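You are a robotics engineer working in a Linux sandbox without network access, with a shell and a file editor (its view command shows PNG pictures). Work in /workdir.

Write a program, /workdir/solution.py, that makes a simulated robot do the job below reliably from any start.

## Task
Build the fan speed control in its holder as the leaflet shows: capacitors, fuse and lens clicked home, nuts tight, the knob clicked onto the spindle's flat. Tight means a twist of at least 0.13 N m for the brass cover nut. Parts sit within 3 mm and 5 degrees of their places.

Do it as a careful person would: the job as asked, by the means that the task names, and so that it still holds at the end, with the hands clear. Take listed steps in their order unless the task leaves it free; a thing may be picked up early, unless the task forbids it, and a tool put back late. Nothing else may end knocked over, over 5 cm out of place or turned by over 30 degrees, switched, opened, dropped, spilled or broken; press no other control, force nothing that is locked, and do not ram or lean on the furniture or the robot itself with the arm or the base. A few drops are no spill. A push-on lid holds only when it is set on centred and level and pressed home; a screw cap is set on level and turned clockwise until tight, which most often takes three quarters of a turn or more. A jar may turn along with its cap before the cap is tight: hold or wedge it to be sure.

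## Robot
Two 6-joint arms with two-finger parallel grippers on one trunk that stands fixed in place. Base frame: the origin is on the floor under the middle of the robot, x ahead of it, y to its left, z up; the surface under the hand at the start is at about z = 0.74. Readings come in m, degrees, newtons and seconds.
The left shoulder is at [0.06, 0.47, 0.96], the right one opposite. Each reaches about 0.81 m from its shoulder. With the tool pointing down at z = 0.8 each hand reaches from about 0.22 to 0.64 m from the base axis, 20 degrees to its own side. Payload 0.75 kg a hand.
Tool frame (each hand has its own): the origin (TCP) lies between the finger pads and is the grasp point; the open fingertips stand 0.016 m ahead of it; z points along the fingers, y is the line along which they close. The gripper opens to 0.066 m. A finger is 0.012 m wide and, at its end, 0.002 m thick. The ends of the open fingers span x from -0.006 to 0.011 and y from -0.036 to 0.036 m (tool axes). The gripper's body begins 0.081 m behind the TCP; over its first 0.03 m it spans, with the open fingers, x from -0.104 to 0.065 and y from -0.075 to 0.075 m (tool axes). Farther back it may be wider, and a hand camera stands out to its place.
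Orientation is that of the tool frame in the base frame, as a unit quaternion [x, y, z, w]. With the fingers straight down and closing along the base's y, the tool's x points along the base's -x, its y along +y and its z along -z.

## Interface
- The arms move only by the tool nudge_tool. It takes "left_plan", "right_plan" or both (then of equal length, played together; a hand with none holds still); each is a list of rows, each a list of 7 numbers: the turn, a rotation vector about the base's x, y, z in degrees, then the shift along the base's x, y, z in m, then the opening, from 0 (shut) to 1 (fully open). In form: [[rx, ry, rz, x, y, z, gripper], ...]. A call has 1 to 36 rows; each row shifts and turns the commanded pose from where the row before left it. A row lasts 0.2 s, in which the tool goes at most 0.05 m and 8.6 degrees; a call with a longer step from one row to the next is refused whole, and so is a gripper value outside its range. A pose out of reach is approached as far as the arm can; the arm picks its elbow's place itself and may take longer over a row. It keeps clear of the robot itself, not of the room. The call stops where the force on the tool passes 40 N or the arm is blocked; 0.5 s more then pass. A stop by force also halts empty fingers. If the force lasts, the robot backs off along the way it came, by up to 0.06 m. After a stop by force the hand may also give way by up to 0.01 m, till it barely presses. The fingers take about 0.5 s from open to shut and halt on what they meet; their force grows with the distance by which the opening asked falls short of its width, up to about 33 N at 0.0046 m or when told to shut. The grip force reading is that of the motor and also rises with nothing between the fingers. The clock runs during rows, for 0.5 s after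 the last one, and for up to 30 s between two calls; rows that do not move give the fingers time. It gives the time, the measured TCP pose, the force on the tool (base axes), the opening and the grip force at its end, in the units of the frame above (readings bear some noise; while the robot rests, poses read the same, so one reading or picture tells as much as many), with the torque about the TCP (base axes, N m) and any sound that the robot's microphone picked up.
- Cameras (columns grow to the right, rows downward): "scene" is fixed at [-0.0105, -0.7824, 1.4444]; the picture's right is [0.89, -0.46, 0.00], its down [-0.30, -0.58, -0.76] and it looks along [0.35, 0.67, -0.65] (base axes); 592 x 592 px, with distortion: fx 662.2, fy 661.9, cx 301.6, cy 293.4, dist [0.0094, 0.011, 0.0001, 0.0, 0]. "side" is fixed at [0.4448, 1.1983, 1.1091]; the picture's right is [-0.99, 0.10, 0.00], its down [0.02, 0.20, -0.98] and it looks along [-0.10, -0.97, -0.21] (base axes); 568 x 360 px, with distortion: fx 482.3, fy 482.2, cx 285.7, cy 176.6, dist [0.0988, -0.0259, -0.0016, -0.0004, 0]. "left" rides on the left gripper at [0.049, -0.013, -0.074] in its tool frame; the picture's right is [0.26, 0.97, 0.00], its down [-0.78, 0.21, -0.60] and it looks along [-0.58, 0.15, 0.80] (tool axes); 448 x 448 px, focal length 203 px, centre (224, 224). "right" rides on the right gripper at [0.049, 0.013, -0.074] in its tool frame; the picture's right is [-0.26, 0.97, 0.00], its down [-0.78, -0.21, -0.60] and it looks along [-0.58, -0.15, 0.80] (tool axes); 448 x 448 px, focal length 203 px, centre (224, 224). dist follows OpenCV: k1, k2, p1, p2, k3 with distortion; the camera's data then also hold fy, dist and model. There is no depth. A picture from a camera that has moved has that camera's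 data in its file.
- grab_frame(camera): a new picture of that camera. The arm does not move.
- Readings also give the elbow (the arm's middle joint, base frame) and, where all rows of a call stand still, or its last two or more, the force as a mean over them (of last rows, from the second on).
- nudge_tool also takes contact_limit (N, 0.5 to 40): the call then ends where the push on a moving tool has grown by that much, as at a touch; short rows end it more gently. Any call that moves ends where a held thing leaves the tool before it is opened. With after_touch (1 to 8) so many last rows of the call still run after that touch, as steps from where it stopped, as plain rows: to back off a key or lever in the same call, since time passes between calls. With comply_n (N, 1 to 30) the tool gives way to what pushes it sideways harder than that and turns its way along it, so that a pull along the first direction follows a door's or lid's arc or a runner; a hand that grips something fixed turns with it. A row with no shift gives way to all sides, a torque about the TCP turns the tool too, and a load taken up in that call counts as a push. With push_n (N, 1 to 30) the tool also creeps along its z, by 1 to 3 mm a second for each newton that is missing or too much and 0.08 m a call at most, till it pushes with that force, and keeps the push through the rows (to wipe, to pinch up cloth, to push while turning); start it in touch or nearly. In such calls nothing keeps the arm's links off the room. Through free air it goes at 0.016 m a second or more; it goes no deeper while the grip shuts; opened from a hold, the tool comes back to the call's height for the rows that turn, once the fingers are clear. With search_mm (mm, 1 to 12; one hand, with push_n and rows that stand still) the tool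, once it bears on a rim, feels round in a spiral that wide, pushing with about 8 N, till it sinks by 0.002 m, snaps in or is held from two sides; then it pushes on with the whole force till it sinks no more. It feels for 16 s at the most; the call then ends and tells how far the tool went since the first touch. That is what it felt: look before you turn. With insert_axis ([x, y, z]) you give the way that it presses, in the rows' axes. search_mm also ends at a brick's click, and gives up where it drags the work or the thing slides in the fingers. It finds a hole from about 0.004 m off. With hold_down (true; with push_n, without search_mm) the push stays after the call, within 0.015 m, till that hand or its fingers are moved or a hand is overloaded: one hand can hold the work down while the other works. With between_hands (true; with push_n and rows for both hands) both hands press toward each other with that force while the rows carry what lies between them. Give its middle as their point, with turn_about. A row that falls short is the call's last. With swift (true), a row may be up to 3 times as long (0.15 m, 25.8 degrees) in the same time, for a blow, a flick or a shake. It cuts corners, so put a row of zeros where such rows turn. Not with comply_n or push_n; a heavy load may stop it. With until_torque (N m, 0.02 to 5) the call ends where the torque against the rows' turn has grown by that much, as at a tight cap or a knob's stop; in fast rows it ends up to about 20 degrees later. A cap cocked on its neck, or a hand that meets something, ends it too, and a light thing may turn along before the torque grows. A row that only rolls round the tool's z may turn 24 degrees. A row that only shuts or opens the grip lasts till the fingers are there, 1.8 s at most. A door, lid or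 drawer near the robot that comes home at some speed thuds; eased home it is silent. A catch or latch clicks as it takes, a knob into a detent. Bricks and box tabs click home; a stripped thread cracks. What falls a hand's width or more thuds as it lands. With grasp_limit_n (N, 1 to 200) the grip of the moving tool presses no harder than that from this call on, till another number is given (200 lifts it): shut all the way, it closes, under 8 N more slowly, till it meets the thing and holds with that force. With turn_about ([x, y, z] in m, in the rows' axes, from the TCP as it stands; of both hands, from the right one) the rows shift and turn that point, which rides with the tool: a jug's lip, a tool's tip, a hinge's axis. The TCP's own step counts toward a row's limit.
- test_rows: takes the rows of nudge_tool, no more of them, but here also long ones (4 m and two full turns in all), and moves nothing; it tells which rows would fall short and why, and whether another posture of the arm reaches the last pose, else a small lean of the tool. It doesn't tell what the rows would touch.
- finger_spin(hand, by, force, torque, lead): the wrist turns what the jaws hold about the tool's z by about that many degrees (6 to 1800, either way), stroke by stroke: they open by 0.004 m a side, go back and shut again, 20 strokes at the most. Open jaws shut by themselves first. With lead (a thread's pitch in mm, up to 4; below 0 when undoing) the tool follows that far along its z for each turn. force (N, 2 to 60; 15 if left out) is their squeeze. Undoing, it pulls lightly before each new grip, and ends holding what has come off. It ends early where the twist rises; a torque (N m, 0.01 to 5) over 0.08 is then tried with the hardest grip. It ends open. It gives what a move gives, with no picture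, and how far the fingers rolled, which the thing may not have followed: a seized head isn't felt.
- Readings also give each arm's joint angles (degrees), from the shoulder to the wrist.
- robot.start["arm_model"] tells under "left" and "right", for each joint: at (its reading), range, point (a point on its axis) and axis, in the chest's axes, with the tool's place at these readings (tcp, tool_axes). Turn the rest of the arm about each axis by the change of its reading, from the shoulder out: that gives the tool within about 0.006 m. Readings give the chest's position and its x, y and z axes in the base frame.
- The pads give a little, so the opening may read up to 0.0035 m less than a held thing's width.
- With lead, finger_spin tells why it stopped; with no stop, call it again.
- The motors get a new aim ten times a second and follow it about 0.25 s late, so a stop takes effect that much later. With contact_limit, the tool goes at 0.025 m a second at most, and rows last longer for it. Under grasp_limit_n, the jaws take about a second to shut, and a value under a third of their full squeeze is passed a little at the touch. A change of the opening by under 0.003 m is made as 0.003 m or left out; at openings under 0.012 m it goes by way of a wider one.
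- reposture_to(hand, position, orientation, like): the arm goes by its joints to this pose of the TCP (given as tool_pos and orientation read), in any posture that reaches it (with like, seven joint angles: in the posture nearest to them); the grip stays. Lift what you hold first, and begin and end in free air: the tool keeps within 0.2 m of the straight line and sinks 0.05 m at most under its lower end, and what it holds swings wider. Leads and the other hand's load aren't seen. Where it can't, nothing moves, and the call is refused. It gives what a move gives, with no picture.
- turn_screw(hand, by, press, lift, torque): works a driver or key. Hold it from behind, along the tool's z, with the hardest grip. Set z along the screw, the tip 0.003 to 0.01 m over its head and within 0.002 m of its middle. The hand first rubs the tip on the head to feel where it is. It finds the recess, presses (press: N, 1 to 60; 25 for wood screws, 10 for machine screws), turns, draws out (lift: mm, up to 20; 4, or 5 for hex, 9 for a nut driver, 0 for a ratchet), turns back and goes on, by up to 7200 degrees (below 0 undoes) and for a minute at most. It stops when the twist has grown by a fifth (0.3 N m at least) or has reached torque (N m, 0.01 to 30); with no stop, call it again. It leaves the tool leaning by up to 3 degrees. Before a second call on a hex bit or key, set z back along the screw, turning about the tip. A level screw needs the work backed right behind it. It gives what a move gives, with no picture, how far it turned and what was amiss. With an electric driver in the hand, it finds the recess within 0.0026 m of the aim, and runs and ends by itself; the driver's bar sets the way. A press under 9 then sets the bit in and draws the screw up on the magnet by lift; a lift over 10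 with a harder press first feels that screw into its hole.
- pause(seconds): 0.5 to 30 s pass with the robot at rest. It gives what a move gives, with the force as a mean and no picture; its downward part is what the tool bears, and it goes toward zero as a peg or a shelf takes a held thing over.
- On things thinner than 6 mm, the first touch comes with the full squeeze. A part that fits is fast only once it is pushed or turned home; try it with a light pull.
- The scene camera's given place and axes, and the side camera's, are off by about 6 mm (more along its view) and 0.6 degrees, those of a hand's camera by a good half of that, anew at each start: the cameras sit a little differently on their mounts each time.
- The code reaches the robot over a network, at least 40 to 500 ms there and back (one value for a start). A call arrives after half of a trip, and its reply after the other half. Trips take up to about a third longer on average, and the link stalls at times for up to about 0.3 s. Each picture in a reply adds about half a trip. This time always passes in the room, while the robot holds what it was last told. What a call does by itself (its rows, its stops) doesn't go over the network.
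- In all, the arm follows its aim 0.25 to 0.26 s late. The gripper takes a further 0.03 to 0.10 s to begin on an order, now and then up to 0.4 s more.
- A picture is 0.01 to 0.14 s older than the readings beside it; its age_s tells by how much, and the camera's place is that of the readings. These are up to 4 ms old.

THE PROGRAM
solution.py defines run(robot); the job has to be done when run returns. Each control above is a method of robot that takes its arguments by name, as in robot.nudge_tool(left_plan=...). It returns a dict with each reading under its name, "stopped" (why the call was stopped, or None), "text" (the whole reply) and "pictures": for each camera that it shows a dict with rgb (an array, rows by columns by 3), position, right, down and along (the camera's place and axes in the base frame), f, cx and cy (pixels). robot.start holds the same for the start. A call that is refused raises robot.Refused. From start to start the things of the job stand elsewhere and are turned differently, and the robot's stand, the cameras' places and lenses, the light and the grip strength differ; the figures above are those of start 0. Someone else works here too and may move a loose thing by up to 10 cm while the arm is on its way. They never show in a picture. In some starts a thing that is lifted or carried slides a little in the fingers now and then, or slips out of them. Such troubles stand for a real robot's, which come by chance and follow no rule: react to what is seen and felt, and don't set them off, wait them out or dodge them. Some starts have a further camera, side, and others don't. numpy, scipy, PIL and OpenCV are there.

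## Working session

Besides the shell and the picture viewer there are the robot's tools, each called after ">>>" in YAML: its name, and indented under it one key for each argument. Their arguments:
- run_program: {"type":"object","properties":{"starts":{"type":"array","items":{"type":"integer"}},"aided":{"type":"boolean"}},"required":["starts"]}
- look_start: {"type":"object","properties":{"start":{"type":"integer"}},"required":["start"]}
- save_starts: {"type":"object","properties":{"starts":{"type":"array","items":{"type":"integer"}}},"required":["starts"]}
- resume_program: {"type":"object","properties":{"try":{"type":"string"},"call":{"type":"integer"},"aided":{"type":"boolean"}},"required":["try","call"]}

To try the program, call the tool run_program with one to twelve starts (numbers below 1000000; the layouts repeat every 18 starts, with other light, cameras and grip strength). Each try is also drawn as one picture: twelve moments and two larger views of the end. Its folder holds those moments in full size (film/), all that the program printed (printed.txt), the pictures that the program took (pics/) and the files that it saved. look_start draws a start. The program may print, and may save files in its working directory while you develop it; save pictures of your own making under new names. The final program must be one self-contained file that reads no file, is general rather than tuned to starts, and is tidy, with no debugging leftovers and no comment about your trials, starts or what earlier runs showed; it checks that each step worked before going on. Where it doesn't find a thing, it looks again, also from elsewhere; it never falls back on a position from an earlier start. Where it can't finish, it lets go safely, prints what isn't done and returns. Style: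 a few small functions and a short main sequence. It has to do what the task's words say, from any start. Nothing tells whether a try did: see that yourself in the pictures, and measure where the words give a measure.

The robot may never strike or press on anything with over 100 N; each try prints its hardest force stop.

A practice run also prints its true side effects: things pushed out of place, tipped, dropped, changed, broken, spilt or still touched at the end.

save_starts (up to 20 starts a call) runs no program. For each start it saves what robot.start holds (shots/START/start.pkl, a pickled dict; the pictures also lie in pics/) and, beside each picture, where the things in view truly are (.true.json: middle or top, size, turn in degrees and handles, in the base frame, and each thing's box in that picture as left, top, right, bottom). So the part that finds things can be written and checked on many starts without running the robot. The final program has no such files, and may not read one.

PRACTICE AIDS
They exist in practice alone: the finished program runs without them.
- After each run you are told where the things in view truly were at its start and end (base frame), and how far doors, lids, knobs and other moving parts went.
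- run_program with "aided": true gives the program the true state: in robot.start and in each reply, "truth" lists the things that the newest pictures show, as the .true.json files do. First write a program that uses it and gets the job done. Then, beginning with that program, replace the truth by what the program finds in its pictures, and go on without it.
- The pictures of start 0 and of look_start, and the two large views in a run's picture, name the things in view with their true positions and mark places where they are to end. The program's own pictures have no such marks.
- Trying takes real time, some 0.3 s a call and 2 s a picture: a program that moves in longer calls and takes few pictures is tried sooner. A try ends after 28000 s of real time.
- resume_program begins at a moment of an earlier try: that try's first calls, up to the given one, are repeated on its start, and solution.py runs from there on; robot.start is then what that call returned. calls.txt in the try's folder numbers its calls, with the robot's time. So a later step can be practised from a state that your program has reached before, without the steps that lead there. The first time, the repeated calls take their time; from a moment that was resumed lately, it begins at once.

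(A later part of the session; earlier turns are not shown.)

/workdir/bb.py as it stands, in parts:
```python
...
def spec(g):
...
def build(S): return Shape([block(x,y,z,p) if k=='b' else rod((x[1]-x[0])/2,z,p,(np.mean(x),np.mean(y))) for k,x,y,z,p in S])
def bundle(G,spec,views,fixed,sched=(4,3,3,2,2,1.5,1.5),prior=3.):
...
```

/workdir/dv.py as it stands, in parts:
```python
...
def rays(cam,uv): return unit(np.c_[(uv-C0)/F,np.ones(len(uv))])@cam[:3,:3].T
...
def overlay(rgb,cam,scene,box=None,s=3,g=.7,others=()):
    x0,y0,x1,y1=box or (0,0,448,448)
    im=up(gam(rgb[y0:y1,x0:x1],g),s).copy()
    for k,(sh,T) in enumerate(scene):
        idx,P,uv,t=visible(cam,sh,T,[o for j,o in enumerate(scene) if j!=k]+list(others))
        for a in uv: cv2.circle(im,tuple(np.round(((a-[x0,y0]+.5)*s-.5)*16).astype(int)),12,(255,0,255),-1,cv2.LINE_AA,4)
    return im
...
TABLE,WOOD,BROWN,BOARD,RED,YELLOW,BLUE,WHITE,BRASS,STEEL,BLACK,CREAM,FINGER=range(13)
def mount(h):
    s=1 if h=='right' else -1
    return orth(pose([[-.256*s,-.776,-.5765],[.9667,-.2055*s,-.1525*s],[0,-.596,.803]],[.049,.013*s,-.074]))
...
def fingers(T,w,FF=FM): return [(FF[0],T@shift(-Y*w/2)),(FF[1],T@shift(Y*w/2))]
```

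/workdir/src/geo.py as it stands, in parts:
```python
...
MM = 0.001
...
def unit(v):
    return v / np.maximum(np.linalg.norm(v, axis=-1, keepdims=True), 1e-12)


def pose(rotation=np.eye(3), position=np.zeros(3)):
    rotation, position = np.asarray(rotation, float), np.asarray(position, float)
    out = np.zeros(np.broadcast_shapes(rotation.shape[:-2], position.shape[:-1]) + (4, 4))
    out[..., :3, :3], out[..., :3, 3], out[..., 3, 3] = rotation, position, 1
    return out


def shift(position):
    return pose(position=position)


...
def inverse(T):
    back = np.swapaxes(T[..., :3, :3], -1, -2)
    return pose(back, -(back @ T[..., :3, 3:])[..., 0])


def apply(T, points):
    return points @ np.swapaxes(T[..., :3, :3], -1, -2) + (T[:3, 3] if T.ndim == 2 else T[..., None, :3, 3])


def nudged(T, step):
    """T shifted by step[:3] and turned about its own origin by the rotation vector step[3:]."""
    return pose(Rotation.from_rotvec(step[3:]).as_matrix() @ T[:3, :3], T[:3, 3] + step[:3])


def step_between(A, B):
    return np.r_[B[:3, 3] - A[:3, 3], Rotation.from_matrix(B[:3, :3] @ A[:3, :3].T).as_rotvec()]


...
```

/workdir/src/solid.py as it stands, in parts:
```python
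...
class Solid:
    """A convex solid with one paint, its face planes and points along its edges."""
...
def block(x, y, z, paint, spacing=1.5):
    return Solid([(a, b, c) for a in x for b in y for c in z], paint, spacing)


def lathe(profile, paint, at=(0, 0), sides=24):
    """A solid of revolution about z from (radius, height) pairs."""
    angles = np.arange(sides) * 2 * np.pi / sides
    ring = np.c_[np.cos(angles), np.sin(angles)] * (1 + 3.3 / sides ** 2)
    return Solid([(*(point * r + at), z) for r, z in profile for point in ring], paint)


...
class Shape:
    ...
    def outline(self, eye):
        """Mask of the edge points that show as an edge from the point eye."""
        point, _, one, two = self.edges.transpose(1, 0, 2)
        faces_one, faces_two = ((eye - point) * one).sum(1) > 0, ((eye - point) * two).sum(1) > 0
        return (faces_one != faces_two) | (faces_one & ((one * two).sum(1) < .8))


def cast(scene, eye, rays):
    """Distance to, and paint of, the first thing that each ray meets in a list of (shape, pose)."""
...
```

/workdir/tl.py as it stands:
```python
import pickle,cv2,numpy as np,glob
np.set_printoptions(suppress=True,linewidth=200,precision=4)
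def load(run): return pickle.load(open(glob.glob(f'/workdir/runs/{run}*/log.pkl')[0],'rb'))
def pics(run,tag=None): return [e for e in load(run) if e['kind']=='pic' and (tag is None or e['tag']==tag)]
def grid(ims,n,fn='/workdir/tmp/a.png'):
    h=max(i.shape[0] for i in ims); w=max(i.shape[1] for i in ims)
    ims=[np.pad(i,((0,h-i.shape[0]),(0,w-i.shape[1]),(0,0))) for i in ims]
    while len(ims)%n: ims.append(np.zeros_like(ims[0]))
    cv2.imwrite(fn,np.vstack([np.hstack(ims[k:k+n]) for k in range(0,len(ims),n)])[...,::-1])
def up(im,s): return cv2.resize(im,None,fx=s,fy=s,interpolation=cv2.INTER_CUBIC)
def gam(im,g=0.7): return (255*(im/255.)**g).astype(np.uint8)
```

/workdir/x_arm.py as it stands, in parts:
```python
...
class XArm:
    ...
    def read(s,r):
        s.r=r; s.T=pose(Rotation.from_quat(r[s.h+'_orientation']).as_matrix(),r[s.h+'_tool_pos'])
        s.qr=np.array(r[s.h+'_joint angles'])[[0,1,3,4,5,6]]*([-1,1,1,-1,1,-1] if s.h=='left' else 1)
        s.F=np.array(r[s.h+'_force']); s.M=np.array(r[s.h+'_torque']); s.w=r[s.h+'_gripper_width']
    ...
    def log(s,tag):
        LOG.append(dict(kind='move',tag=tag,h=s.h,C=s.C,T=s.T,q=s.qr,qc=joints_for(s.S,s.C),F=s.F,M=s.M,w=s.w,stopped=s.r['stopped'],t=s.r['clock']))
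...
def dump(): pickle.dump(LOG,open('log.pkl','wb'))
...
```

View /workdir/tmp/a.png

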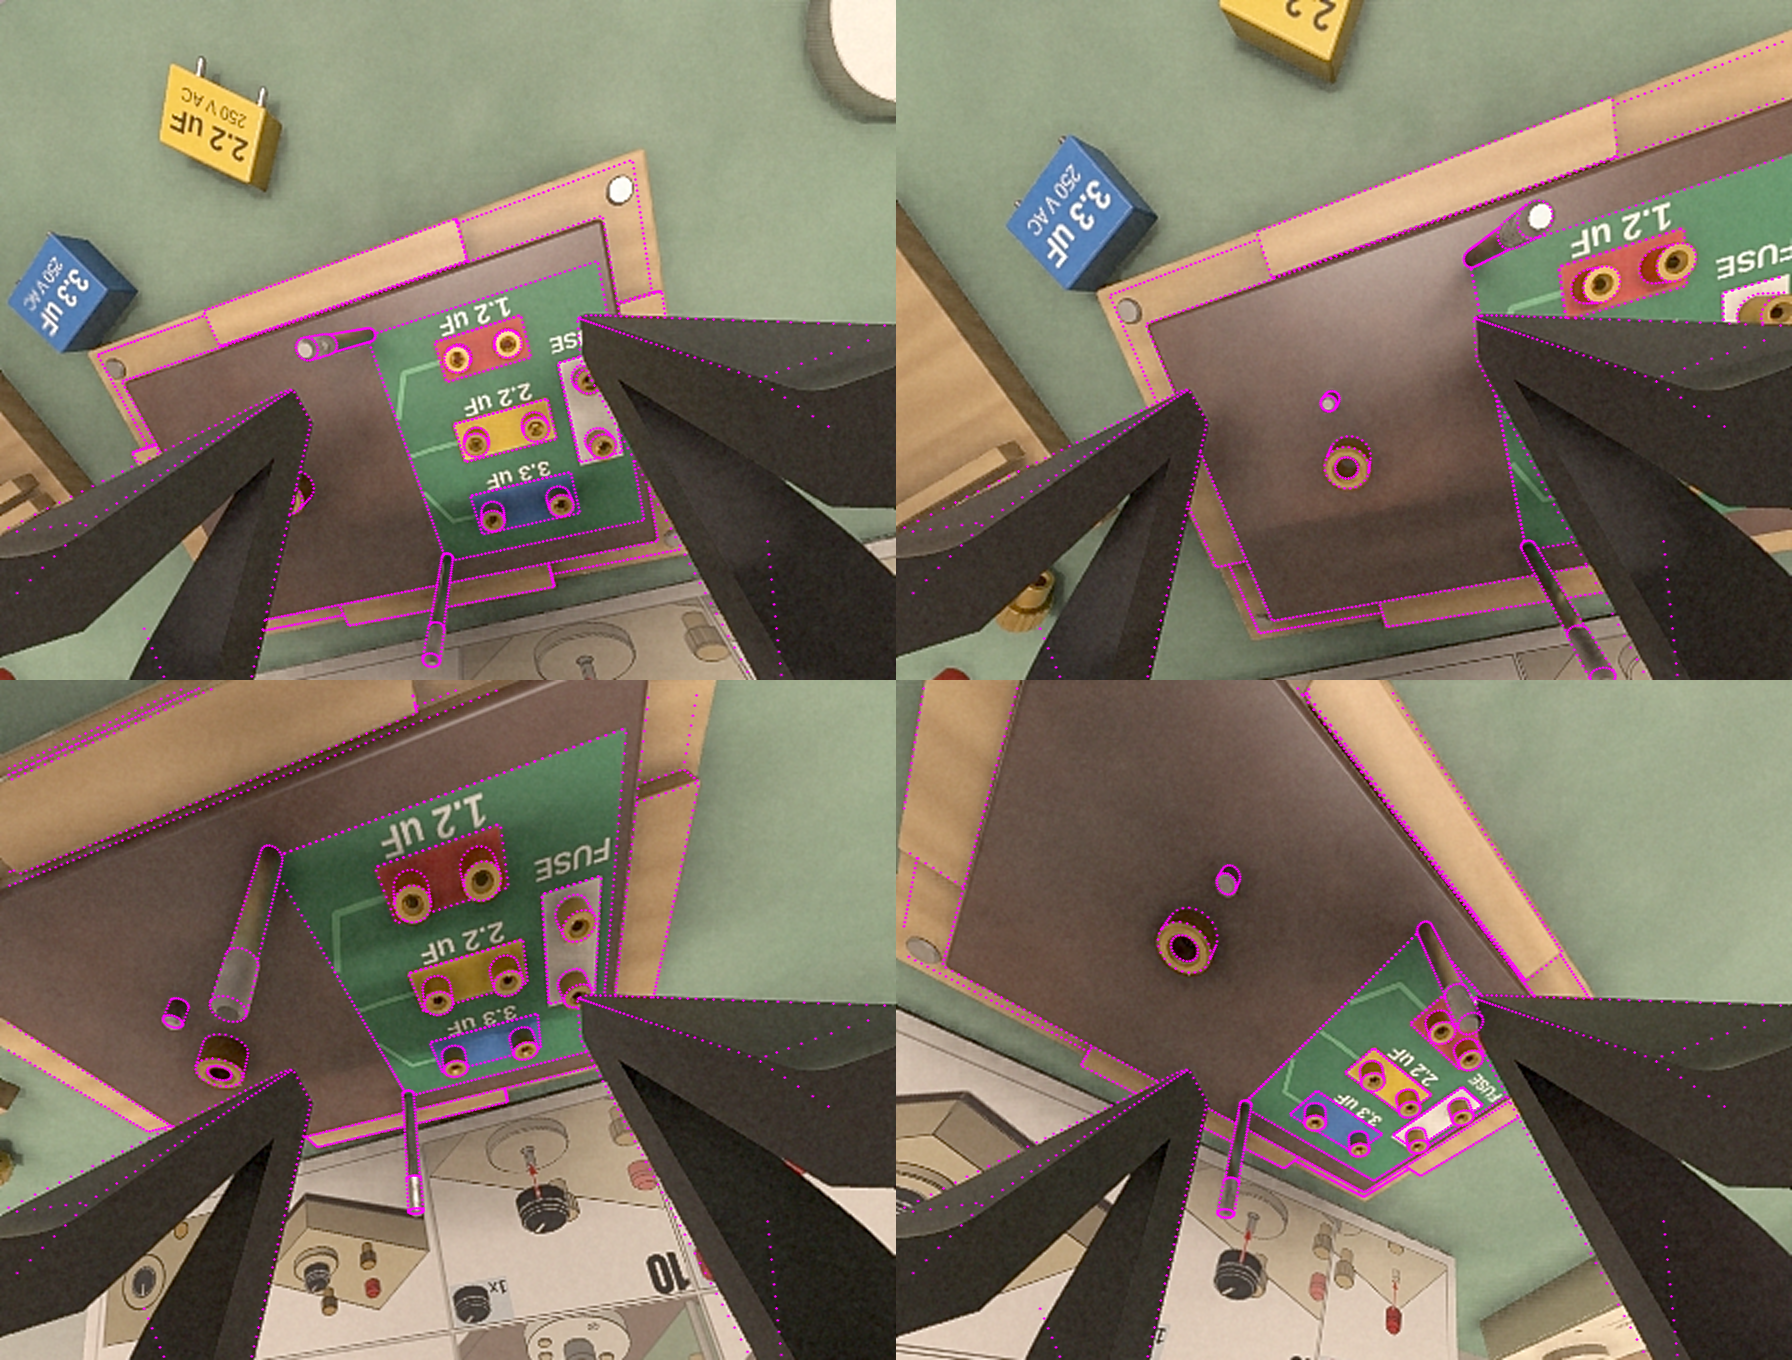

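```bash
cd /workdir; python3 - <<'EOF'
from bb import *
G,cams=pickle.load(open('tmp/g1.pkl','rb'))
P=pics('004','base')[-6:]
def spec2(g):
    g=dict(g); g['hz']=g['pz']-10
    return spec(g)+[('r',(k*g['tx']-g['tr3'],k*g['tx']+g['tr3']),(g['ty']-g['tr3'],g['ty']+g['tr3']),(g['th'],g['th3']),STEEL) for k in(-1,1)]
G.update(pz=-6.5,by=-38,fy=71,tr3=1.8,th3=52)
Mt=nudged(mount('right'),np.r_[-5.7*MM,1.1*MM,4.4*MM,0,0,0])
views=[dict(rgb=e['pic']['rgb'],cam=c,occ=lambda c:fingers(c@inverse(Mt),.0659)) for e,c in zip(P,cams)]
G=bundle(G,spec2,views,('by','fy','hz'),sched=(4,3,3,2,2,1.5,1.5,1.5))
pickle.dump((G,[v['cam'] for v in views]),open('tmp/g2.pkl','wb'))
sh=build(spec2(G))
def feat(c):
    L=np.log(c+12.); return np.stack([L[...,0]-L[...,1],L[...,1]-L[...,2],np.log(c.max(-1)+12.)],-1)
from collections import defaultdict
D=defaultdict(list)
uv=np.mgrid[0:448:2,0:448:2].reshape(2,-1).T
for v in views:
    d,p=cast([(sh,np.eye(4))]+fingers(v['cam']@inverse(Mt),.0659,F0),v['cam'][:3,3],rays(v['cam'],uv))
    c=v['rgb'][uv[:,1],uv[:,0]].astype(float); t=(p<0)&(c[:,1]>1.1*c[:,0])&(c[:,1]>1.1*c[:,2]); p[t]=0
    ref=np.median(feat(c[t]),0); print(np.median(c[t],0),ref)
    for k in set(p): D[k].append(feat(c[p==k])-ref)
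for k in sorted(D): print(k,np.percentile(np.vstack(D[k]),[10,50,90],axis=0).T.round(2).tolist())
for i in range(18):
    d=pickle.load(open(f'shots/{i}/start.pkl','rb')); o=[]
    for h in('left','right'):
        c=d['pictures'][h]['rgb'].reshape(-1,3).astype(float); t=(c[:,1]>1.03*c[:,0])&(c[:,1]>1.05*c[:,2])&(c[:,1]>45); o+=[np.median(feat(c[t]),0).round(2),feat(c[t]).std(0).round(2)]
    print(i,*o)
grid([overlay(views[k]['rgb'],views[k]['cam'],[],b,6) for k,b in((2,(80,70,260,210)),(1,(270,70,420,180)))],2)
EOF
```

```text
[0.31 0.28 0.28 0.25 0.3  0.3 ]
{'px0': -43.44, 'px1': 45.1, 'py0': 7.18, 'py1': 81.16, 'cx': 28.52, 'cy': 42.03, 'pm': 1.19, 'fy': 71.0, 'fpx': 17.54, 'fpy': 7.09, 'sr': 4.06, 'sh': 7.0, 'sb': 11.99, 'sy': 9.98, 'sre': 8.01, 'sf': 10.68, 'by': -38.0, 'br': 6.39, 'bh': 10.1, 'bi': 3.26, 'kx': -18.7, 'kr': 2.25, 'kh': 6.95, 'tx': 43.63, 'ty': 7.94, 'tr': 2.14, 'tr2': 2.46, 'tz': 36.52, 'th': 48.32, 'pz': -6.85, 'hx': 67.41, 'hy': 98.12, 'hz': -20.0, 'fx0': 55.46, 'fl': 44.57, 'fz': -2.23, 'ey0': 84.74, 'el': 29.61, 'bx': 54.79, 'bw': 84.45, 'tr3': 1.46, 'th3': 50.05}
[126. 140. 106.] [-0.0953  0.2495  5.0239]
[119. 133. 101.] [-0.096   0.2495  4.9767]
[122. 137. 103.] [-0.0991  0.2553  5.0039]
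[126. 140. 106.] [-0.096   0.2496  5.0239]
[128.  143.  108.5] [-0.0961  0.2505  5.0434]
[119. 133. 101.] [-0.096   0.2485  4.9767]
-1 [[0.02, 0.22, 0.3], [-0.13, -0.06, 0.06], [-0.43, 0.04, 0.4]]
0 [[-0.01, 0.0, 0.01], [-0.02, 0.0, 0.02], [-0.22, 0.0, 0.06]]
1 [[0.34, 0.38, 0.41], [0.06, 0.14, 0.19], [-0.33, 0.1, 0.41]]
2 [[0.31, 0.36, 0.42], [-0.13, -0.08, -0.02], [-0.88, -0.68, -0.31]]
3 [[-0.38, -0.3, -0.01], [0.05, 0.13, 0.19], [-0.88, -0.34, -0.09]]
4 [[0.62, 0.99, 1.15], [-0.1, -0.04, 0.15], [-0.56, 0.09, 0.32]]
5 [[0.25, 0.39, 0.44], [0.44, 0.81, 0.97], [-0.33, 0.31, 0.47]]
6 [[-0.3, -0.25, -0.13], [-0.66, -0.59, -0.34], [-0.76, -0.3, -0.01]]
7 [[0.15, 0.22, 0.26], [-0.12, -0.1, -0.05], [-0.27, 0.15, 0.54]]
8 [[0.31, 0.44, 0.69], [0.18, 0.44, 0.96], [-1.06, -0.22, 0.19]]
9 [[0.11, 0.25, 0.38], [-0.12, -0.02, 0.15], [-1.19, -0.62, -0.17]]
10 [[0.39, 0.58, 0.83], [-0.18, 0.18, 0.57], [-1.81, -1.41, -0.84]]
12 [[0.13, 0.21, 0.28], [-0.16, -0.09, 0.01], [-1.64, -1.26, 0.02]]
0 [-0.06  0.26  4.93] [0.04 0.03 0.14] [-0.09  0.25  4.9 ] [0.04 0.03 0.17]
1 [-0.12  0.28  4.88] [0.06 0.06 0.2 ] [-0.08  0.32  5.06] [0.02 0.04 0.21]
2 [-0.07  0.27  5.16] [0.04 0.03 0.16] [-0.06  0.28  5.04] [0.05 0.04 0.14]
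3 [-0.06  0.27  4.73] [0.06 0.03 0.13] [-0.1   0.23  4.77] [0.06 0.03 0.14]
4 [-0.13  0.23  4.79] [0.04 0.03 0.16] [-0.1   0.27  4.88] [0.03 0.02 0.14]
5 [-0.14  0.24  4.66] [0.05 0.03 0.13] [-0.06  0.28  4.62] [0.05 0.03 0.1 ]
6 [-0.13  0.23  4.8 ] [0.06 0.04 0.13] [-0.1   0.25  4.77] [0.06 0.03 0.12]
7 [-0.08  0.27  4.88] [0.05 0.04 0.17] [-0.09  0.28  4.86] [0.02 0.03 0.19]
8 [-0.1   0.22  4.8 ] [0.06 0.04 0.15] [-0.12  0.2   4.8 ] [0.03 0.02 0.11]
9 [-0.16  0.21  4.74] [0.05 0.04 0.14] [-0.14  0.23  4.74] [0.03 0.03 0.15]
10 [-0.1   0.27  4.87] [0.04 0.04 0.16] [-0.11  0.27  4.87] [0.05 0.03 0.11]
11 [-0.11  0.25  4.95] [0.03 0.03 0.15] [-0.1   0.27  5.  ] [0.04 0.02 0.13]
12 [-0.1   0.26  5.05] [0.05 0.06 0.18] [-0.18  0.19  5.03] [0.04 0.04 0.16]
13 [-0.1   0.22  5.04] [0.05 0.04 0.18] [-0.11  0.23  5.03] [0.02 0.03 0.17]
14 [-0.13  0.22  4.8 ] [0.03 0.02 0.12] [-0.15  0.22  4.85] [0.04 0.03 0.11]
15 [-0.13  0.23  4.76] [0.05 0.04 0.17] [-0.14  0.24  4.74] [0.03 0.02 0.14]
16 [-0.12  0.26  5.08] [0.05 0.03 0.2 ] [-0.09  0.28  4.84] [0.04 0.04 0.17]
17 [-0.13  0.24  4.88] [0.04 0.03 0.15] [-0.12  0.27  4.99] [0.05 0.03 0.13]
```

View /workdir/tmp/a.png

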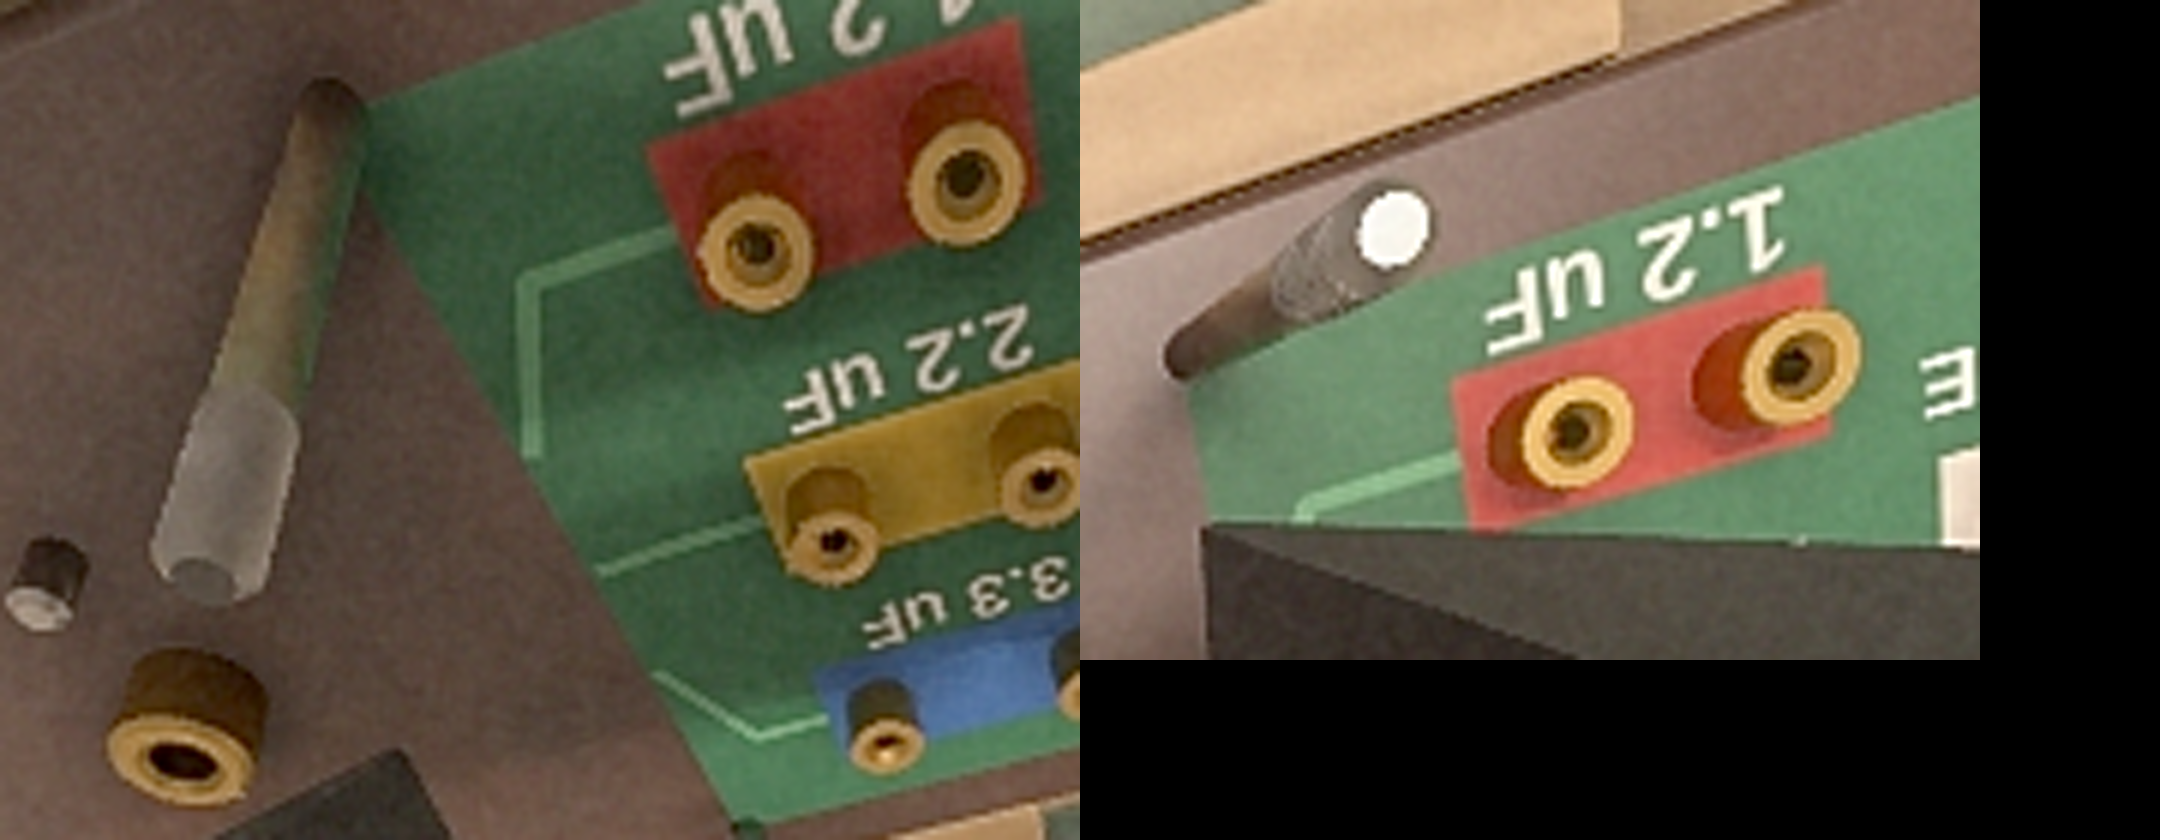

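```bash
cd /workdir; cat > src/vision.py <<'EOF'


# ---------------------------------------------------------------- pictures

(TABLE, WOOD, BROWN, BOARD, RED, YELLOW, BLUE, WHITE, BRASS, STEEL, BLACK, CREAM, FINGER) = range(13)
# paint: colour (log red/green, log green/blue), its least and greatest share, its spread, and the
# darkest and lightest log brightness beside the table's
PAINTS = {TABLE: ((-.21, .09), .85, 1.25, .04, -1.1, .5), WOOD: ((.17, .23), .85, 1.35, .04, -.8, .6),
          BROWN: ((.15, .01), .6, 1.7, .05, -1.2, -.1), BOARD: ((-.51, .22), .65, 1.3, .08, -1.1, .3),
          RED: ((.78, .05), .45, 1.7, .14, -1., .7), YELLOW: ((.16, .85), .5, 1.6, .12, -.7, .7),
          BLUE: ((-.46, -.5), .35, 1.6, .12, -1.1, .6), WHITE: ((.02, .04), 0, 1.5, .05, -.25, 1.),
          BRASS: ((.22, .62), .6, 1.8, .12, -1.2, .7), STEEL: ((.04, .04), 0, 1.5, .07, -1.3, 1.),
          BLACK: ((.01, -.01), 0, 1.5, .06, -3., -.6), CREAM: ((.05, .15), .7, 1.6, .04, -.4, .8),
          FINGER: ((.01, 0), 0, 1.5, .07, -3., -.3)}
PAIRS = np.array([[1., -1, 0], [0, 1, -1]]).T


class View:
    """A hand camera's picture, with the camera's pose and the things that may hide others in it."""

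    def __init__(self, picture, camera, table_colour):
        self.rgb = picture['rgb'].astype(np.float32)
        self.focal, self.centre = picture['f'], np.array([picture['cx'], picture['cy']]) - .5
        self.camera, self.hiders, self.maps = camera, [], {}
        logs = np.log(cv2.GaussianBlur(self.rgb, (0, 0), .7) + 12)
        colour = np.dstack([logs @ PAIRS, logs.max(2)]).astype(np.float32)
        self.table_colour = table_colour
        for tolerance in (.09, .05):
            table = np.linalg.norm(colour[..., :2] - self.table_colour[:2], axis=2) < tolerance
            if table.mean() > .03:
                self.table_colour = np.r_[np.median(colour[table, :2], 0), np.percentile(colour[table, 2], 65)]
        self.colour = colour - (self.table_colour - [*PAINTS[TABLE][0], 0]).astype(np.float32)

    def project(self, points):
        local = (points - self.camera[:3, 3]) @ self.camera[:3, :3]
        return local[..., :2] / np.maximum(local[..., 2:], 1e-3) * self.focal + self.centre

    def rays(self, pixels):
        return unit(np.c_[(pixels - self.centre) / self.focal, np.ones(len(pixels))]) @ self.camera[:3, :3].T

    def inside(self, pixels, border=3):
        return (np.abs(pixels - self.centre) < self.centre - border).all(-1)

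    def likeness(self, paint):
        """How much each pixel looks like the paint, from 0 to 1."""
        if paint not in self.maps:
            hue, least, most, spread, darkest, lightest = PAINTS[paint]
            hue, light = np.float32(hue), self.colour[..., 2]
            share = np.clip(self.colour[..., :2] @ hue / (hue @ hue), least, most)
            off = ((self.colour[..., :2] - share[..., None] * hue) ** 2).sum(2) / spread ** 2
            self.maps[paint] = np.exp(-.5 * (off + ((light - light.clip(darkest, lightest)) / .15) ** 2))
        return self.maps[paint]


def sample(image, pixels):
    pixels = pixels.astype(np.float32)
    return cv2.remap(image, pixels[..., 0], pixels[..., 1], cv2.INTER_LINEAR, borderMode=cv2.BORDER_REPLICATE)


def seen_edges(view, shape, T):
    """The shape's edge points in sight: place, pixel, tangent in pixels and the paints on both sides."""
    eye = view.camera[:3, 3]
    edges = shape.edges[shape.outline(apply(inverse(T), eye))]
    points = apply(T, edges[:, 0])
    pixels = view.project(points)
    keep = view.inside(pixels)
    points, pixels = points[keep], pixels[keep]
    tangents = view.project(points + edges[keep, 1] @ T[:3, :3].T) - pixels
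    across = 1.2 * unit(tangents) @ [[0, 1], [-1, 0]]
    rays = view.rays(np.concatenate([pixels, pixels - across, pixels + across]))
    own_depth, own_paint = (a.reshape(3, -1) for a in cast([(shape, T)], eye, rays))
    depth, paint = (a.reshape(3, -1) for a in cast(view.hiders, eye, rays))
    distance = np.linalg.norm(points - eye, axis=1)
    keep = (own_depth[0] > distance - .3 * MM) & (depth.min(0) > distance - .5 * MM) & (paint != FINGER).all(0)
    paints = np.where(own_depth < depth, own_paint, paint)[1:]
    return points[keep], pixels[keep], tangents[keep], paints[:, keep]


def edge_candidates(view, pixels, tangents, paints, reach):
    """For each edge point the three likeliest offsets of the edge in the picture, with their scores."""
    along = unit(tangents)[:, None]
    steps = np.arange(-np.ceil(reach) - 2, np.ceil(reach) + 2.1, .5)
    lines = pixels[:, None] + steps[:, None] * (along @ [[0, 1], [-1, 0]])
    profile = sum(sample(view.rgb, lines + k * along) for k in (-.8, 0, .8)) / 3
    change = np.linalg.norm(profile[:, 5:-1] - profile[:, 1:-5] + profile[:, 4:-2] - profile[:, 2:-4], axis=2)
    change /= np.sqrt(profile[:, 3:-3].mean(2) + 20)
    looks = np.zeros(paints.shape + steps.shape)
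    for paint in np.unique(paints[paints >= 0]):
        rows = (paints == paint).any(0)
        like = sample(view.likeness(paint), lines[rows])
        for side in (0, 1):
            mine, theirs = paints[side, rows, None], paints[1 - side, rows, None]
            looks[side, rows] += (mine == paint) * like + ((mine < 0) & (theirs == paint)) * (1 - .8 * like)
    before, peak, after = change[:, :-2], change[:, 1:-1], change[:, 2:]
    score = ((peak >= before) & (peak > after)) * peak ** 2 / (peak ** 2 + 9)
    score = score * (.25 + .75 * looks[0, :, :-8]) * (.25 + .75 * looks[1, :, 8:])
    offset = steps[4:-4] + .25 * (before - after) / np.minimum(before - 2 * peak + after, -1e-6)
    best = np.argsort(-score, axis=1)[:, :3]
    return np.take_along_axis(offset, best, 1), np.take_along_axis(score, best, 1)


def edge_terms(view, shape, T, reach):
    """How each edge point moves across itself with the pose, where it may lie, and its weight."""
    points, pixels, tangents, paints = seen_edges(view, shape, T)
    if len(points) == 0:
        return np.zeros((0, 6)), np.zeros((0, 3)), np.zeros((0, 3)), np.zeros(0)
    across = unit(tangents) @ [[0, 1], [-1, 0]]
    slope = np.stack([((view.project(points + 1e-6 * e) - pixels) * across).sum(1) for e in np.eye(3)], 1) * 1e6
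    slope = np.c_[slope, np.cross(points - T[:3, 3], slope)]
    weight = np.minimum(np.linalg.norm(tangents, axis=1) / 3, 1)
    return (slope, *edge_candidates(view, pixels, tangents, paints, reach), weight)


def spread(shifts, turns, frame=np.eye(4)):
    """Information matrix of a pose that is known to so many mm and degrees along the frame's axes."""
    sigma = np.r_[np.ones(3) * shifts * MM, np.radians(np.ones(3) * turns)]
    axes = np.kron(np.eye(2), frame[:3, :3])
    return axes @ np.diag(sigma ** -2.) @ axes.T


def refine(views, shape, T, prior, reaches=(5, 3, 2, 1.5), centre=None):
    """Fit the pose to the edges in the views. Gives the pose, its information and the share of edges found."""
    centre = T if centre is None else centre
    for reach in reaches:
        terms = [edge_terms(view, shape, T, reach) for view in views]
        slope, offset, score, weight = (np.concatenate(part) for part in zip(*terms))
        step, pull = np.zeros(6), prior @ step_between(T, centre)
        for sigma in np.geomspace(reach / 1.5, max(reach / 4, .45), 5):
            belief = score * np.exp(-.5 * ((offset - (slope @ step)[:, None]) / sigma) ** 2)
            belief /= belief.sum(1, keepdims=True) + .08
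            found = weight * belief.sum(1)
            information = slope.T @ (slope * found[:, None])
            step = np.linalg.solve(information + prior, slope.T @ (weight * (belief * offset).sum(1)) + pull)
        T = nudged(T, step)
    return T, information, found.sum() / (weight.sum() + 2)
EOF
cat > src/models.py <<'EOF'


# ---------------------------------------------------------------- the hand, the base and the parts

def finger_shape(side, margin=0.):
    m = margin
    blade = [(x, y, 15.5 + m) for x in (8.25 + m, -1.4 - m) for y in (.1 - m, 2.5 + m)]
    blade += [(19 + m, 4.6 - m, -35), (19 + m, 23 + m, -35), (-24.4 - m, 6.3 - m, -50), (-24.4 - m, 25 + m, -50)]
    knuckle = [(x, y, z) for y in (5 - m, 30 + m) for x, z in
               ((18, -34), (28 + m, -46), (29 + m, -55), (22, -81), (-20, -81), (-26 - m, -55), (-23, -50))]
    return Shape([Solid(np.multiply(corners, (1, side, 1)), FINGER) for corners in (blade, knuckle)])


def pad(x, y, half_x, half_y, paint):
    return block((x - half_x, x + half_x), (y - half_y, y + half_y), (-.1, .04), paint)


def base_shape():
    solids = [block((-54.8, 54.8), (-84.7, 84.7), (-7, 0), BROWN, 2.5), block((-43.5, 45), (7.1, 81.1), (-.1, .02), BOARD),
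              pad(28.5, 42, 8.2, 18.2, BLUE), pad(0, 42, 7.2, 16.2, YELLOW), pad(-28.5, 42, 6.7, 14.2, RED),
              pad(0, 71, 17.5, 7.1, WHITE), rod(6.4, (0, 10), BRASS, (0, -38)), rod(2.25, (0, 7), STEEL, (-18.7, -38), 12)]
    for side in (-1, 1):
        sockets = ((28.5, 42 + 12 * side), (0, 42 + 10 * side), (-28.5, 42 + 8 * side), (11 * side, 71))
        solids += [rod(4.05, (0, 7), BRASS, at, 16) for at in sockets]
        solids += [rod(2.15, (0, 36.5), STEEL, (43.6 * side, 8), 12),
                   lathe([(2.45, 36.5), (2.45, 48.5), (1.5, 50.5)], STEEL, (43.6 * side, 8), 12)]
    return Shape(solids)


def holder_shape():
    solids = [block((-67.5, 67.5), (-97.8, 97.8), (-17, -7), WOOD, 2.5)]
    for side in (-1, 1):
        solids += [block((55.5 * side, 67.5 * side), (-44.7, 44.7), (-7, -2.2), WOOD, 2.5),
                   block((-29.7, 29.7), (85.5 * side, 97.8 * side), (-7, -2.2), WOOD, 2.5)]
    return Shape(solids)


FINGERS = [finger_shape(side) for side in (-1, 1)]
FINGER_MASKS = [finger_shape(side, 1.) for side in (-1, 1)]
BASE, HOLDER = base_shape(), holder_shape()
EOF
cat > d2.py <<'EOF'
for f in ('geo','kin','solid','vision','models'): exec(open('/workdir/src/%s.py'%f).read())
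from tl import *
def campose(pic):
    u,_,v=np.linalg.svd(np.array([pic[a] for a in('right','down','along')]).T); return pose(u@v,pic['position'])
def mount(h):
    s=1 if h=='right' else -1
    u,_,v=np.linalg.svd([[-.256*s,-.776,-.5765],[.9667,-.2055*s,-.1525*s],[0,-.596,.803]]); return pose(u@v,[.049,.013*s,-.074])
def fingers(T,w,FF=FINGER_MASKS): return [(FF[0],T@shift(-Y*w/2)),(FF[1],T@shift(Y*w/2))]
TC=np.array([-.11,.25,4.9])
def ov(view,scene,box=None,s=3,g=.7):
    x0,y0,x1,y1=box or (0,0,448,448)
    im=up(gam(view.rgb[y0:y1,x0:x1].astype(np.uint8),g),s).copy()
    for sh,T in scene:
        for a in seen_edges(view,sh,T)[1]: cv2.circle(im,tuple(np.round(((a-[x0,y0]+.5)*s-.5)*16).astype(int)),11,(255,0,255),-1,cv2.LINE_AA,4)
    return im
def fitmount(e):
    v=View(e['pic'],mount(e['h']),TC); w=e['w']
    sh=Shape([Solid(F.solids[0].corners/MM+[0,sg*w/2/MM,0],FINGER) for F,sg in zip(FINGERS,(-1,1))])
    T,_,q=refine([v],sh,np.eye(4),spread(5,.25),(14,10,6,4,2,1.5))
    return inverse(T)@mount(e['h']),q
EOF
cat > kc.py <<'EOF'
from d2 import *
import time
BH=Shape(BASE.solids+HOLDER.solids)
OUT={}
for run,B in (('005_start0',(.415,-.07)),('005_start5',(.465,-.07)),('005_start9',(.565,.08)),('005_start13',(.565,-.02))):
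  TB=shift([*B,.757])
  for h in ('right','left'):
    Mt,q=fitmount([e for e in pics(run,'finger') if e['h']==h][0]); print(run,h,step_between(mount(h),Mt)*[1e3,1e3,1e3,57,57,57],q)
    rows=[]; t0=time.time()
    for e in pics(run,'base'):
        if e['h']!=h: continue
        cam=e['T']@Mt; v=View(e['pic'],cam,TC); v.hiders=fingers(e['T'],e['w'])
        # coarse: shift in the picture
        uv=np.mgrid[0:448:4,0:448:4].reshape(2,-1).T; d,p=cast([(BH,TB)]+v.hiders,cam[:3,3],v.rays(uv)); p=p.reshape(112,112).T
        sc=0
        for k in (WOOD,BROWN,BOARD,RED,YELLOW,BLUE):
            m=cv2.resize(v.likeness(k),(112,112),interpolation=cv2.INTER_AREA)
            sc=sc+cv2.matchTemplate(np.pad(m,10),(p==k).astype(np.float32),cv2.TM_CCORR)*(1 if k in(WOOD,BROWN) else 3)
        dy,dx=(np.array(np.unravel_index(sc.argmax(),sc.shape))-10)*4
        c=v.project(TB[:3,3]+[0,.03,0]); a,b=v.rays(np.array([c,c+[dx,dy]])); 
        T0=shift(cam[:3,3])@pose(Rotation.from_rotvec(np.cross(a,b)).as_matrix())@shift(-cam[:3,3])@TB
        T,I,q=refine([v],BH,T0,spread(10,4),(12,9,6,4,3,2,1.5,1.5))
        true=TB@inverse(T)@cam@inverse(Mt); d=step_between(e['T'],true)
        rows.append(dict(T=e['T'],true=true,q=e['q'],qc=e['qc'],I=I,qual=q,cam=true@Mt,pic=e['pic']))
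    OUT[run,h]=(Mt,TB,rows); print(time.time()-t0,np.round([r['qual'] for r in rows],2))
pickle.dump(OUT,open('tmp/kc.pkl','wb'))
for r in OUT['005_start13','right'][2]: print(r['q'],(step_between(r['T'],r['true'])*[1e3,1e3,1e3,57.3,57.3,57.3]).round(2),round(r['qual'],2))
EOF
OMP_NUM_THREADS=1 python3 kc.py
```

```text
005_start0 right [-4.9163  0.2033  3.0224 -0.0598 -0.1639  0.0421] 0.5530380604768522
17.888705253601074 [0.72 0.65 0.72 0.7  0.71 0.73 0.71 0.71 0.72 0.69 0.73 0.73 0.72 0.72 0.72 0.71 0.72 0.72 0.72 0.72 0.72 0.65 0.7  0.7  0.68 0.68 0.72 0.68 0.72 0.69 0.61 0.66 0.75 0.75 0.76 0.74 0.72 0.74 0.74
 0.75 0.74 0.75 0.71 0.75 0.74 0.75 0.75 0.75 0.74 0.74 0.75 0.75 0.74 0.75 0.72 0.73 0.75 0.72]
005_start0 left [-0.8388  0.5022  1.9883 -0.0274 -0.1204  0.1901] 0.509299260168989
16.949846267700195 [0.53 0.49 0.57 0.6  0.57 0.52 0.56 0.54 0.55 0.55 0.57 0.6  0.56 0.55 0.56 0.56 0.55 0.57 0.55 0.55 0.56 0.5  0.62 0.58 0.61 0.51 0.56 0.53 0.57 0.63 0.51 0.56 0.63 0.62 0.62 0.61 0.59 0.63 0.59
 0.62 0.62 0.63 0.62 0.62 0.62 0.62 0.63 0.62 0.61 0.62 0.61 0.62 0.62 0.62 0.64 0.61 0.54 0.52]
005_start5 right [ 1.3975 -0.9365  2.3788  0.1381  0.1455 -0.1059] 0.49225834805466023
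18.693070650100708 [0.67 0.6  0.67 0.65 0.67 0.65 0.66 0.66 0.66 0.62 0.67 0.66 0.66 0.67 0.67 0.65 0.66 0.66 0.66 0.67 0.66 0.59 0.62 0.65 0.61 0.62 0.68 0.64 0.65 0.62 0.58 0.62 0.71 0.68 0.68 0.71 0.68 0.71 0.72
 0.71 0.71 0.71 0.72 0.71 0.71 0.71 0.71 0.71 0.72 0.71 0.71 0.71 0.71 0.71 0.63 0.63 0.68 0.67]
005_start5 left [ 6.2381  1.2305 -3.4559  0.399  -0.5002 -0.1643] 0.392016472181392
19.81960654258728 [0.68 0.68 0.61 0.6  0.6  0.65 0.61 0.6  0.6  0.6  0.59 0.6  0.61 0.6  0.6  0.6  0.6  0.6  0.6  0.6  0.6  0.59 0.61 0.67 0.7  0.61 0.63 0.68 0.63 0.68 0.63 0.69 0.69 0.75 0.7  0.69 0.69 0.68 0.7
 0.69 0.68 0.69 0.67 0.69 0.69 0.69 0.69 0.69 0.65 0.7  0.69 0.69 0.7  0.69 0.57 0.55 0.55 0.61]
005_start9 right [-1.9614 -0.6873  1.4087 -0.4714  0.0993  0.2692] 0.4951423471152791
16.19525408744812 [0.65 0.68 0.73 0.7  0.73 0.71 0.72 0.69 0.72 0.61 0.71 0.7  0.7  0.73 0.71 0.68 0.72 0.73 0.73 0.73 0.73 0.65 0.73 0.66 0.64 0.68 0.69 0.65 0.56 0.66 0.66 0.72 0.78 0.77 0.77 0.78 0.75 0.76 0.76
 0.77 0.77 0.77 0.78 0.76 0.77 0.76 0.76 0.77 0.78 0.77 0.76 0.76 0.77 0.77 0.79 0.77 0.76 0.77]
005_start9 left [-5.8429  1.0837  3.8692  0.0255 -0.096   0.3774] 0.43417732150817645
15.305713653564453 [0.67 0.72 0.69 0.7  0.68 0.64 0.67 0.69 0.68 0.67 0.68 0.69 0.68 0.68 0.69 0.68 0.7  0.69 0.68 0.69 0.68 0.67 0.67 0.63 0.56 0.72 0.65 0.61 0.7  0.71 0.66 0.74 0.76 0.72 0.73 0.72 0.74 0.72 0.7
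 0.72 0.72 0.72 0.73 0.72 0.72 0.72 0.73 0.71 0.72 0.72 0.72 0.72 0.72 0.72 0.74 0.72 0.74 0.75]
005_start13 right [-5.6827 -1.2911  3.5041  0.063  -0.05    0.3247] 0.45223603445034116
18.40719246864319 [0.55 0.55 0.56 0.53 0.56 0.57 0.54 0.57 0.57 0.58 0.56 0.55 0.56 0.55 0.55 0.55 0.55 0.55 0.55 0.55 0.55 0.53 0.58 0.55 0.56 0.48 0.52 0.51 0.55 0.59 0.48 0.52 0.59 0.62 0.6  0.63 0.66 0.63 0.59
 0.63 0.63 0.63 0.61 0.62 0.63 0.63 0.64 0.63 0.62 0.63 0.62 0.63 0.64 0.62 0.61 0.63 0.63 0.6 ]
005_start13 left [-1.0388  1.2824  1.3094  0.0044  0.0222 -0.473 ] 0.4874494059968624
20.209113836288452 [0.65 0.6  0.61 0.66 0.62 0.65 0.62 0.61 0.61 0.62 0.62 0.62 0.61 0.62 0.62 0.61 0.62 0.62 0.61 0.63 0.62 0.7  0.63 0.66 0.67 0.69 0.64 0.68 0.67 0.65 0.68 0.58 0.72 0.72 0.71 0.71 0.71 0.7  0.67
 0.7  0.7  0.7  0.7  0.7  0.7  0.7  0.7  0.7  0.71 0.71 0.7  0.71 0.69 0.7  0.74 0.71 0.7  0.68]
[ 45.7  55.   44.5 -12.4  69.7  44.9] [-1.92  1.83 -3.01  2.07  0.04 -0.42] 0.55
[ 34.4  50.4  62.   34.5  43.6 -58.8] [ 2.72 -1.65  1.67  1.7  -0.53 -1.37] 0.55
[ 51.5  58.6  44.8 -35.7  57.3  66. ] [-2.09  0.07 -3.19  1.6   0.88 -0.36] 0.56
[ 54.7  58.6  45.  -36.   57.1  66.6] [-2.96  0.18 -4.21  1.6   0.89 -0.23] 0.53
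[ 51.5  58.6  44.9 -36.   57.6  66.5] [-2.21 -0.41 -3.74  1.52  1.03 -0.16] 0.56
[ 48.6  58.8  44.5 -36.   57.6  66.4] [-1.79 -1.   -4.08  1.61  0.8  -0.39] 0.57
[ 51.8  58.8  44.6 -35.9  57.6  66.4] [-3.12  0.32 -4.01  1.58  1.02 -0.18] 0.54
[ 51.9  60.9  44.3 -36.   57.6  66.4] [-2.65 -0.09 -3.59  1.52  0.86 -0.37] 0.57
[ 51.7  59.   43.5 -35.9  57.5  66.1] [-2.47  0.03 -3.64  1.45  1.01 -0.17] 0.57
[ 51.7  59.   46.4 -35.9  57.7  66.2] [-2.71 -0.12 -3.99  1.38  0.93 -0.36] 0.58
[ 51.7  59.3  43.9 -36.1  57.6  66.7] [-2.64 -0.49 -4.36  1.41  0.99 -0.24] 0.56
[ 51.7  59.3  44.1 -33.2  57.7  66.6] [-2.66  0.92 -3.87  1.66  0.79 -0.25] 0.55
[ 51.7  59.3  44.1 -35.8  57.7  66.5] [-2.46  0.19 -3.91  1.45  0.89 -0.25] 0.56
[ 51.7  59.3  44.4 -38.7  57.1  66.5] [-1.97 -0.52 -3.69  1.36  1.29 -0.26] 0.55
[ 51.7  59.3  44.5 -36.1  57.4  66.4] [-2.82 -0.25 -3.7   1.52  0.97 -0.2 ] 0.55
[ 51.7  59.3  44.5 -36.   60.   66.5] [-2.78 -0.28 -4.46  1.69  0.9  -0.25] 0.55
[ 51.7  59.3  44.3 -35.9  57.2  66.4] [-2.63 -0.11 -3.65  1.42  0.94 -0.16] 0.55
[ 51.7  59.4  44.2 -35.8  57.5  69. ] [-2.68 -0.14 -3.7   1.53  0.89 -0.17] 0.55
[ 51.7  59.4  44.2 -35.9  57.6  66.9] [-2.73 -0.02 -3.8   1.51  0.95 -0.16] 0.55
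[ 51.7  59.4  44.  -35.9  57.8  64. ] [-2.52 -0.   -3.62  1.28  1.02 -0.34] 0.55
[ 51.7  59.4  43.8 -36.   57.9  65.9] [-2.42 -0.33 -3.82  1.57  1.01 -0.25] 0.55
[ 38.9  45.8  66.   10.7  43.8 -22. ] [-0.46  0.98  0.81  1.41 -0.45 -1.56] 0.53
[ 51.9  64.2  30.9 -25.9  62.3  50.1] [-2.86 -0.07 -2.68  1.72  0.94 -0.16] 0.58
[ 51.9  58.5  43.5 -30.7  61.9  63.4] [-2.69  0.33 -4.08  1.71  0.6  -0.38] 0.55
[ 45.8  56.9  43.4   8.4  60.3 -20.8] [-0.6   1.08  0.22  2.01  0.17 -0.83] 0.56
[ 39.6  39.5  80.   12.4  29.2 -19.7] [ 1.88 -0.97 -0.42  1.97 -0.38 -1.37] 0.48
[ 39.5  39.4  80.3  25.1  26.8 -37. ] [ 2.46 -1.71  1.35  1.32 -0.2  -1.67] 0.52
[ 48.7  46.7  60.8 -14.9  49.9  32.8] [-1.69  0.56 -0.18  1.59  1.03 -0.81] 0.51
[ 44.4  44.6  69.7  15.5  33.9 -25.4] [ 1.17 -1.23  1.4   1.75  0.23 -1.26] 0.55
[ 48.2  49.8  57.8 -29.9  51.7  58.3] [-2.39  0.26 -2.47  1.54  0.75 -0.49] 0.59
[ 50.9  62.6  31.4 -11.1  71.5  34.5] [-2.45  0.88 -1.5   2.36  1.14 -0.08] 0.48
[ 45.9  44.7  69.  -20.3  41.8  38.4] [-1.62 -0.48 -1.36  1.94  0.67 -0.68] 0.52
[ 38.9  49.8  60.7  27.7  45.7 128. ] [ 2.72 -0.26  1.81  1.48 -0.05 -1.58] 0.59
[ 38.5  38.7  87.9  41.4  16.8 128. ] [ 3.68 -3.83  0.96  1.23 -0.38 -2.16] 0.62
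[  51.1   54.6   50.5  -28.3   46.4 -131.8] [-0.69 -1.59 -2.15  2.27  0.98 -0.1 ] 0.6
[  48.4   44.9   72.   -33.9   40.4 -121. ] [-2.2  -0.11 -2.47  1.48  0.37 -0.91] 0.63
[  51.4   44.6   72.6  -33.7   40.4 -120.9] [-1.95  0.11 -2.19  1.48  0.58 -0.79] 0.66
[  48.1   44.6   72.5  -33.6   40.5 -121.2] [-1.89 -0.28 -2.43  1.48  0.5  -0.92] 0.63
[  45.    44.6   72.7  -33.9   39.6 -121. ] [-1.69 -0.61 -2.69  1.86  0.43 -0.77] 0.59
[  48.4   44.5   72.7  -34.2   40.1 -120.7] [-2.08  0.07 -2.71  1.49  0.45 -0.82] 0.63
[  48.4   45.2   72.7  -33.8   40.1 -120.9] [-2.03 -0.15 -2.61  1.61  0.46 -0.73] 0.63
[  48.4   43.4   72.7  -34.2   40.  -120.5] [-1.66  0.33 -2.41  1.46  0.64 -0.83] 0.63
[  48.3   43.7   75.   -34.2   40.2 -120.4] [-2.31  0.11 -2.88  1.66  0.5  -0.8 ] 0.61
[  48.4   43.8   73.   -34.6   39.4 -120.3] [-1.96 -0.18 -2.71  1.41  0.56 -0.8 ] 0.62
[  48.4   43.8   73.3  -31.6   39.8 -120.1] [-1.98  0.32 -2.4   1.58  0.46 -0.82] 0.63
[  48.4   43.8   73.2  -34.    40.1 -120.2] [-1.99  0.04 -2.5   1.43  0.55 -0.82] 0.63
[  48.4   43.8   73.2  -36.9   39.8 -120.3] [-1.96 -0.   -2.52  1.47  0.64 -0.72] 0.64
[  48.4   43.8   73.2  -34.5   39.7 -120.3] [-2.21  0.1  -2.49  1.54  0.5  -0.9 ] 0.63
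[  48.4   43.8   73.2  -34.3   42.6 -120.4] [-2.35  0.24 -2.7   1.56  0.58 -0.86] 0.62
[  48.3   43.8   72.8  -34.    40.1 -120.7] [-2.03  0.09 -2.41  1.38  0.54 -0.87] 0.63
[  48.3   43.8   72.8  -34.4   39.8 -117.5] [-1.81  0.07 -2.34  1.57  0.62 -0.85] 0.62
[  48.3   43.8   72.8  -34.6   39.6 -119.5] [-1.93  0.12 -2.51  1.41  0.57 -0.81] 0.63
[  48.3   43.8   72.9  -34.1   39.8 -123. ] [-1.91  0.19 -2.4   1.49  0.38 -0.7 ] 0.64
[  48.3   43.8   72.9  -34.4   39.9 -120.6] [-2.06 -0.1  -2.62  1.56  0.52 -0.76] 0.62
[ 42.4  42.8  77.5  28.5  19.4 143.4] [ 3.62 -2.3   2.58  1.4   0.23 -1.99] 0.61
[  55.4   51.3   60.1  -41.7   54.9 -100.8] [-2.77 -0.13 -3.99  1.29  1.09 -0.54] 0.63
[  43.1   48.5   61.9   -9.4   39.8 -163.6] [-0.12  0.22  0.06  1.55  0.54 -1.02] 0.63
[ 37.7  54.1  51.2  17.   47.4 147.2] [ 1.85 -0.48  1.48  1.48  0.12 -1.17] 0.6
```

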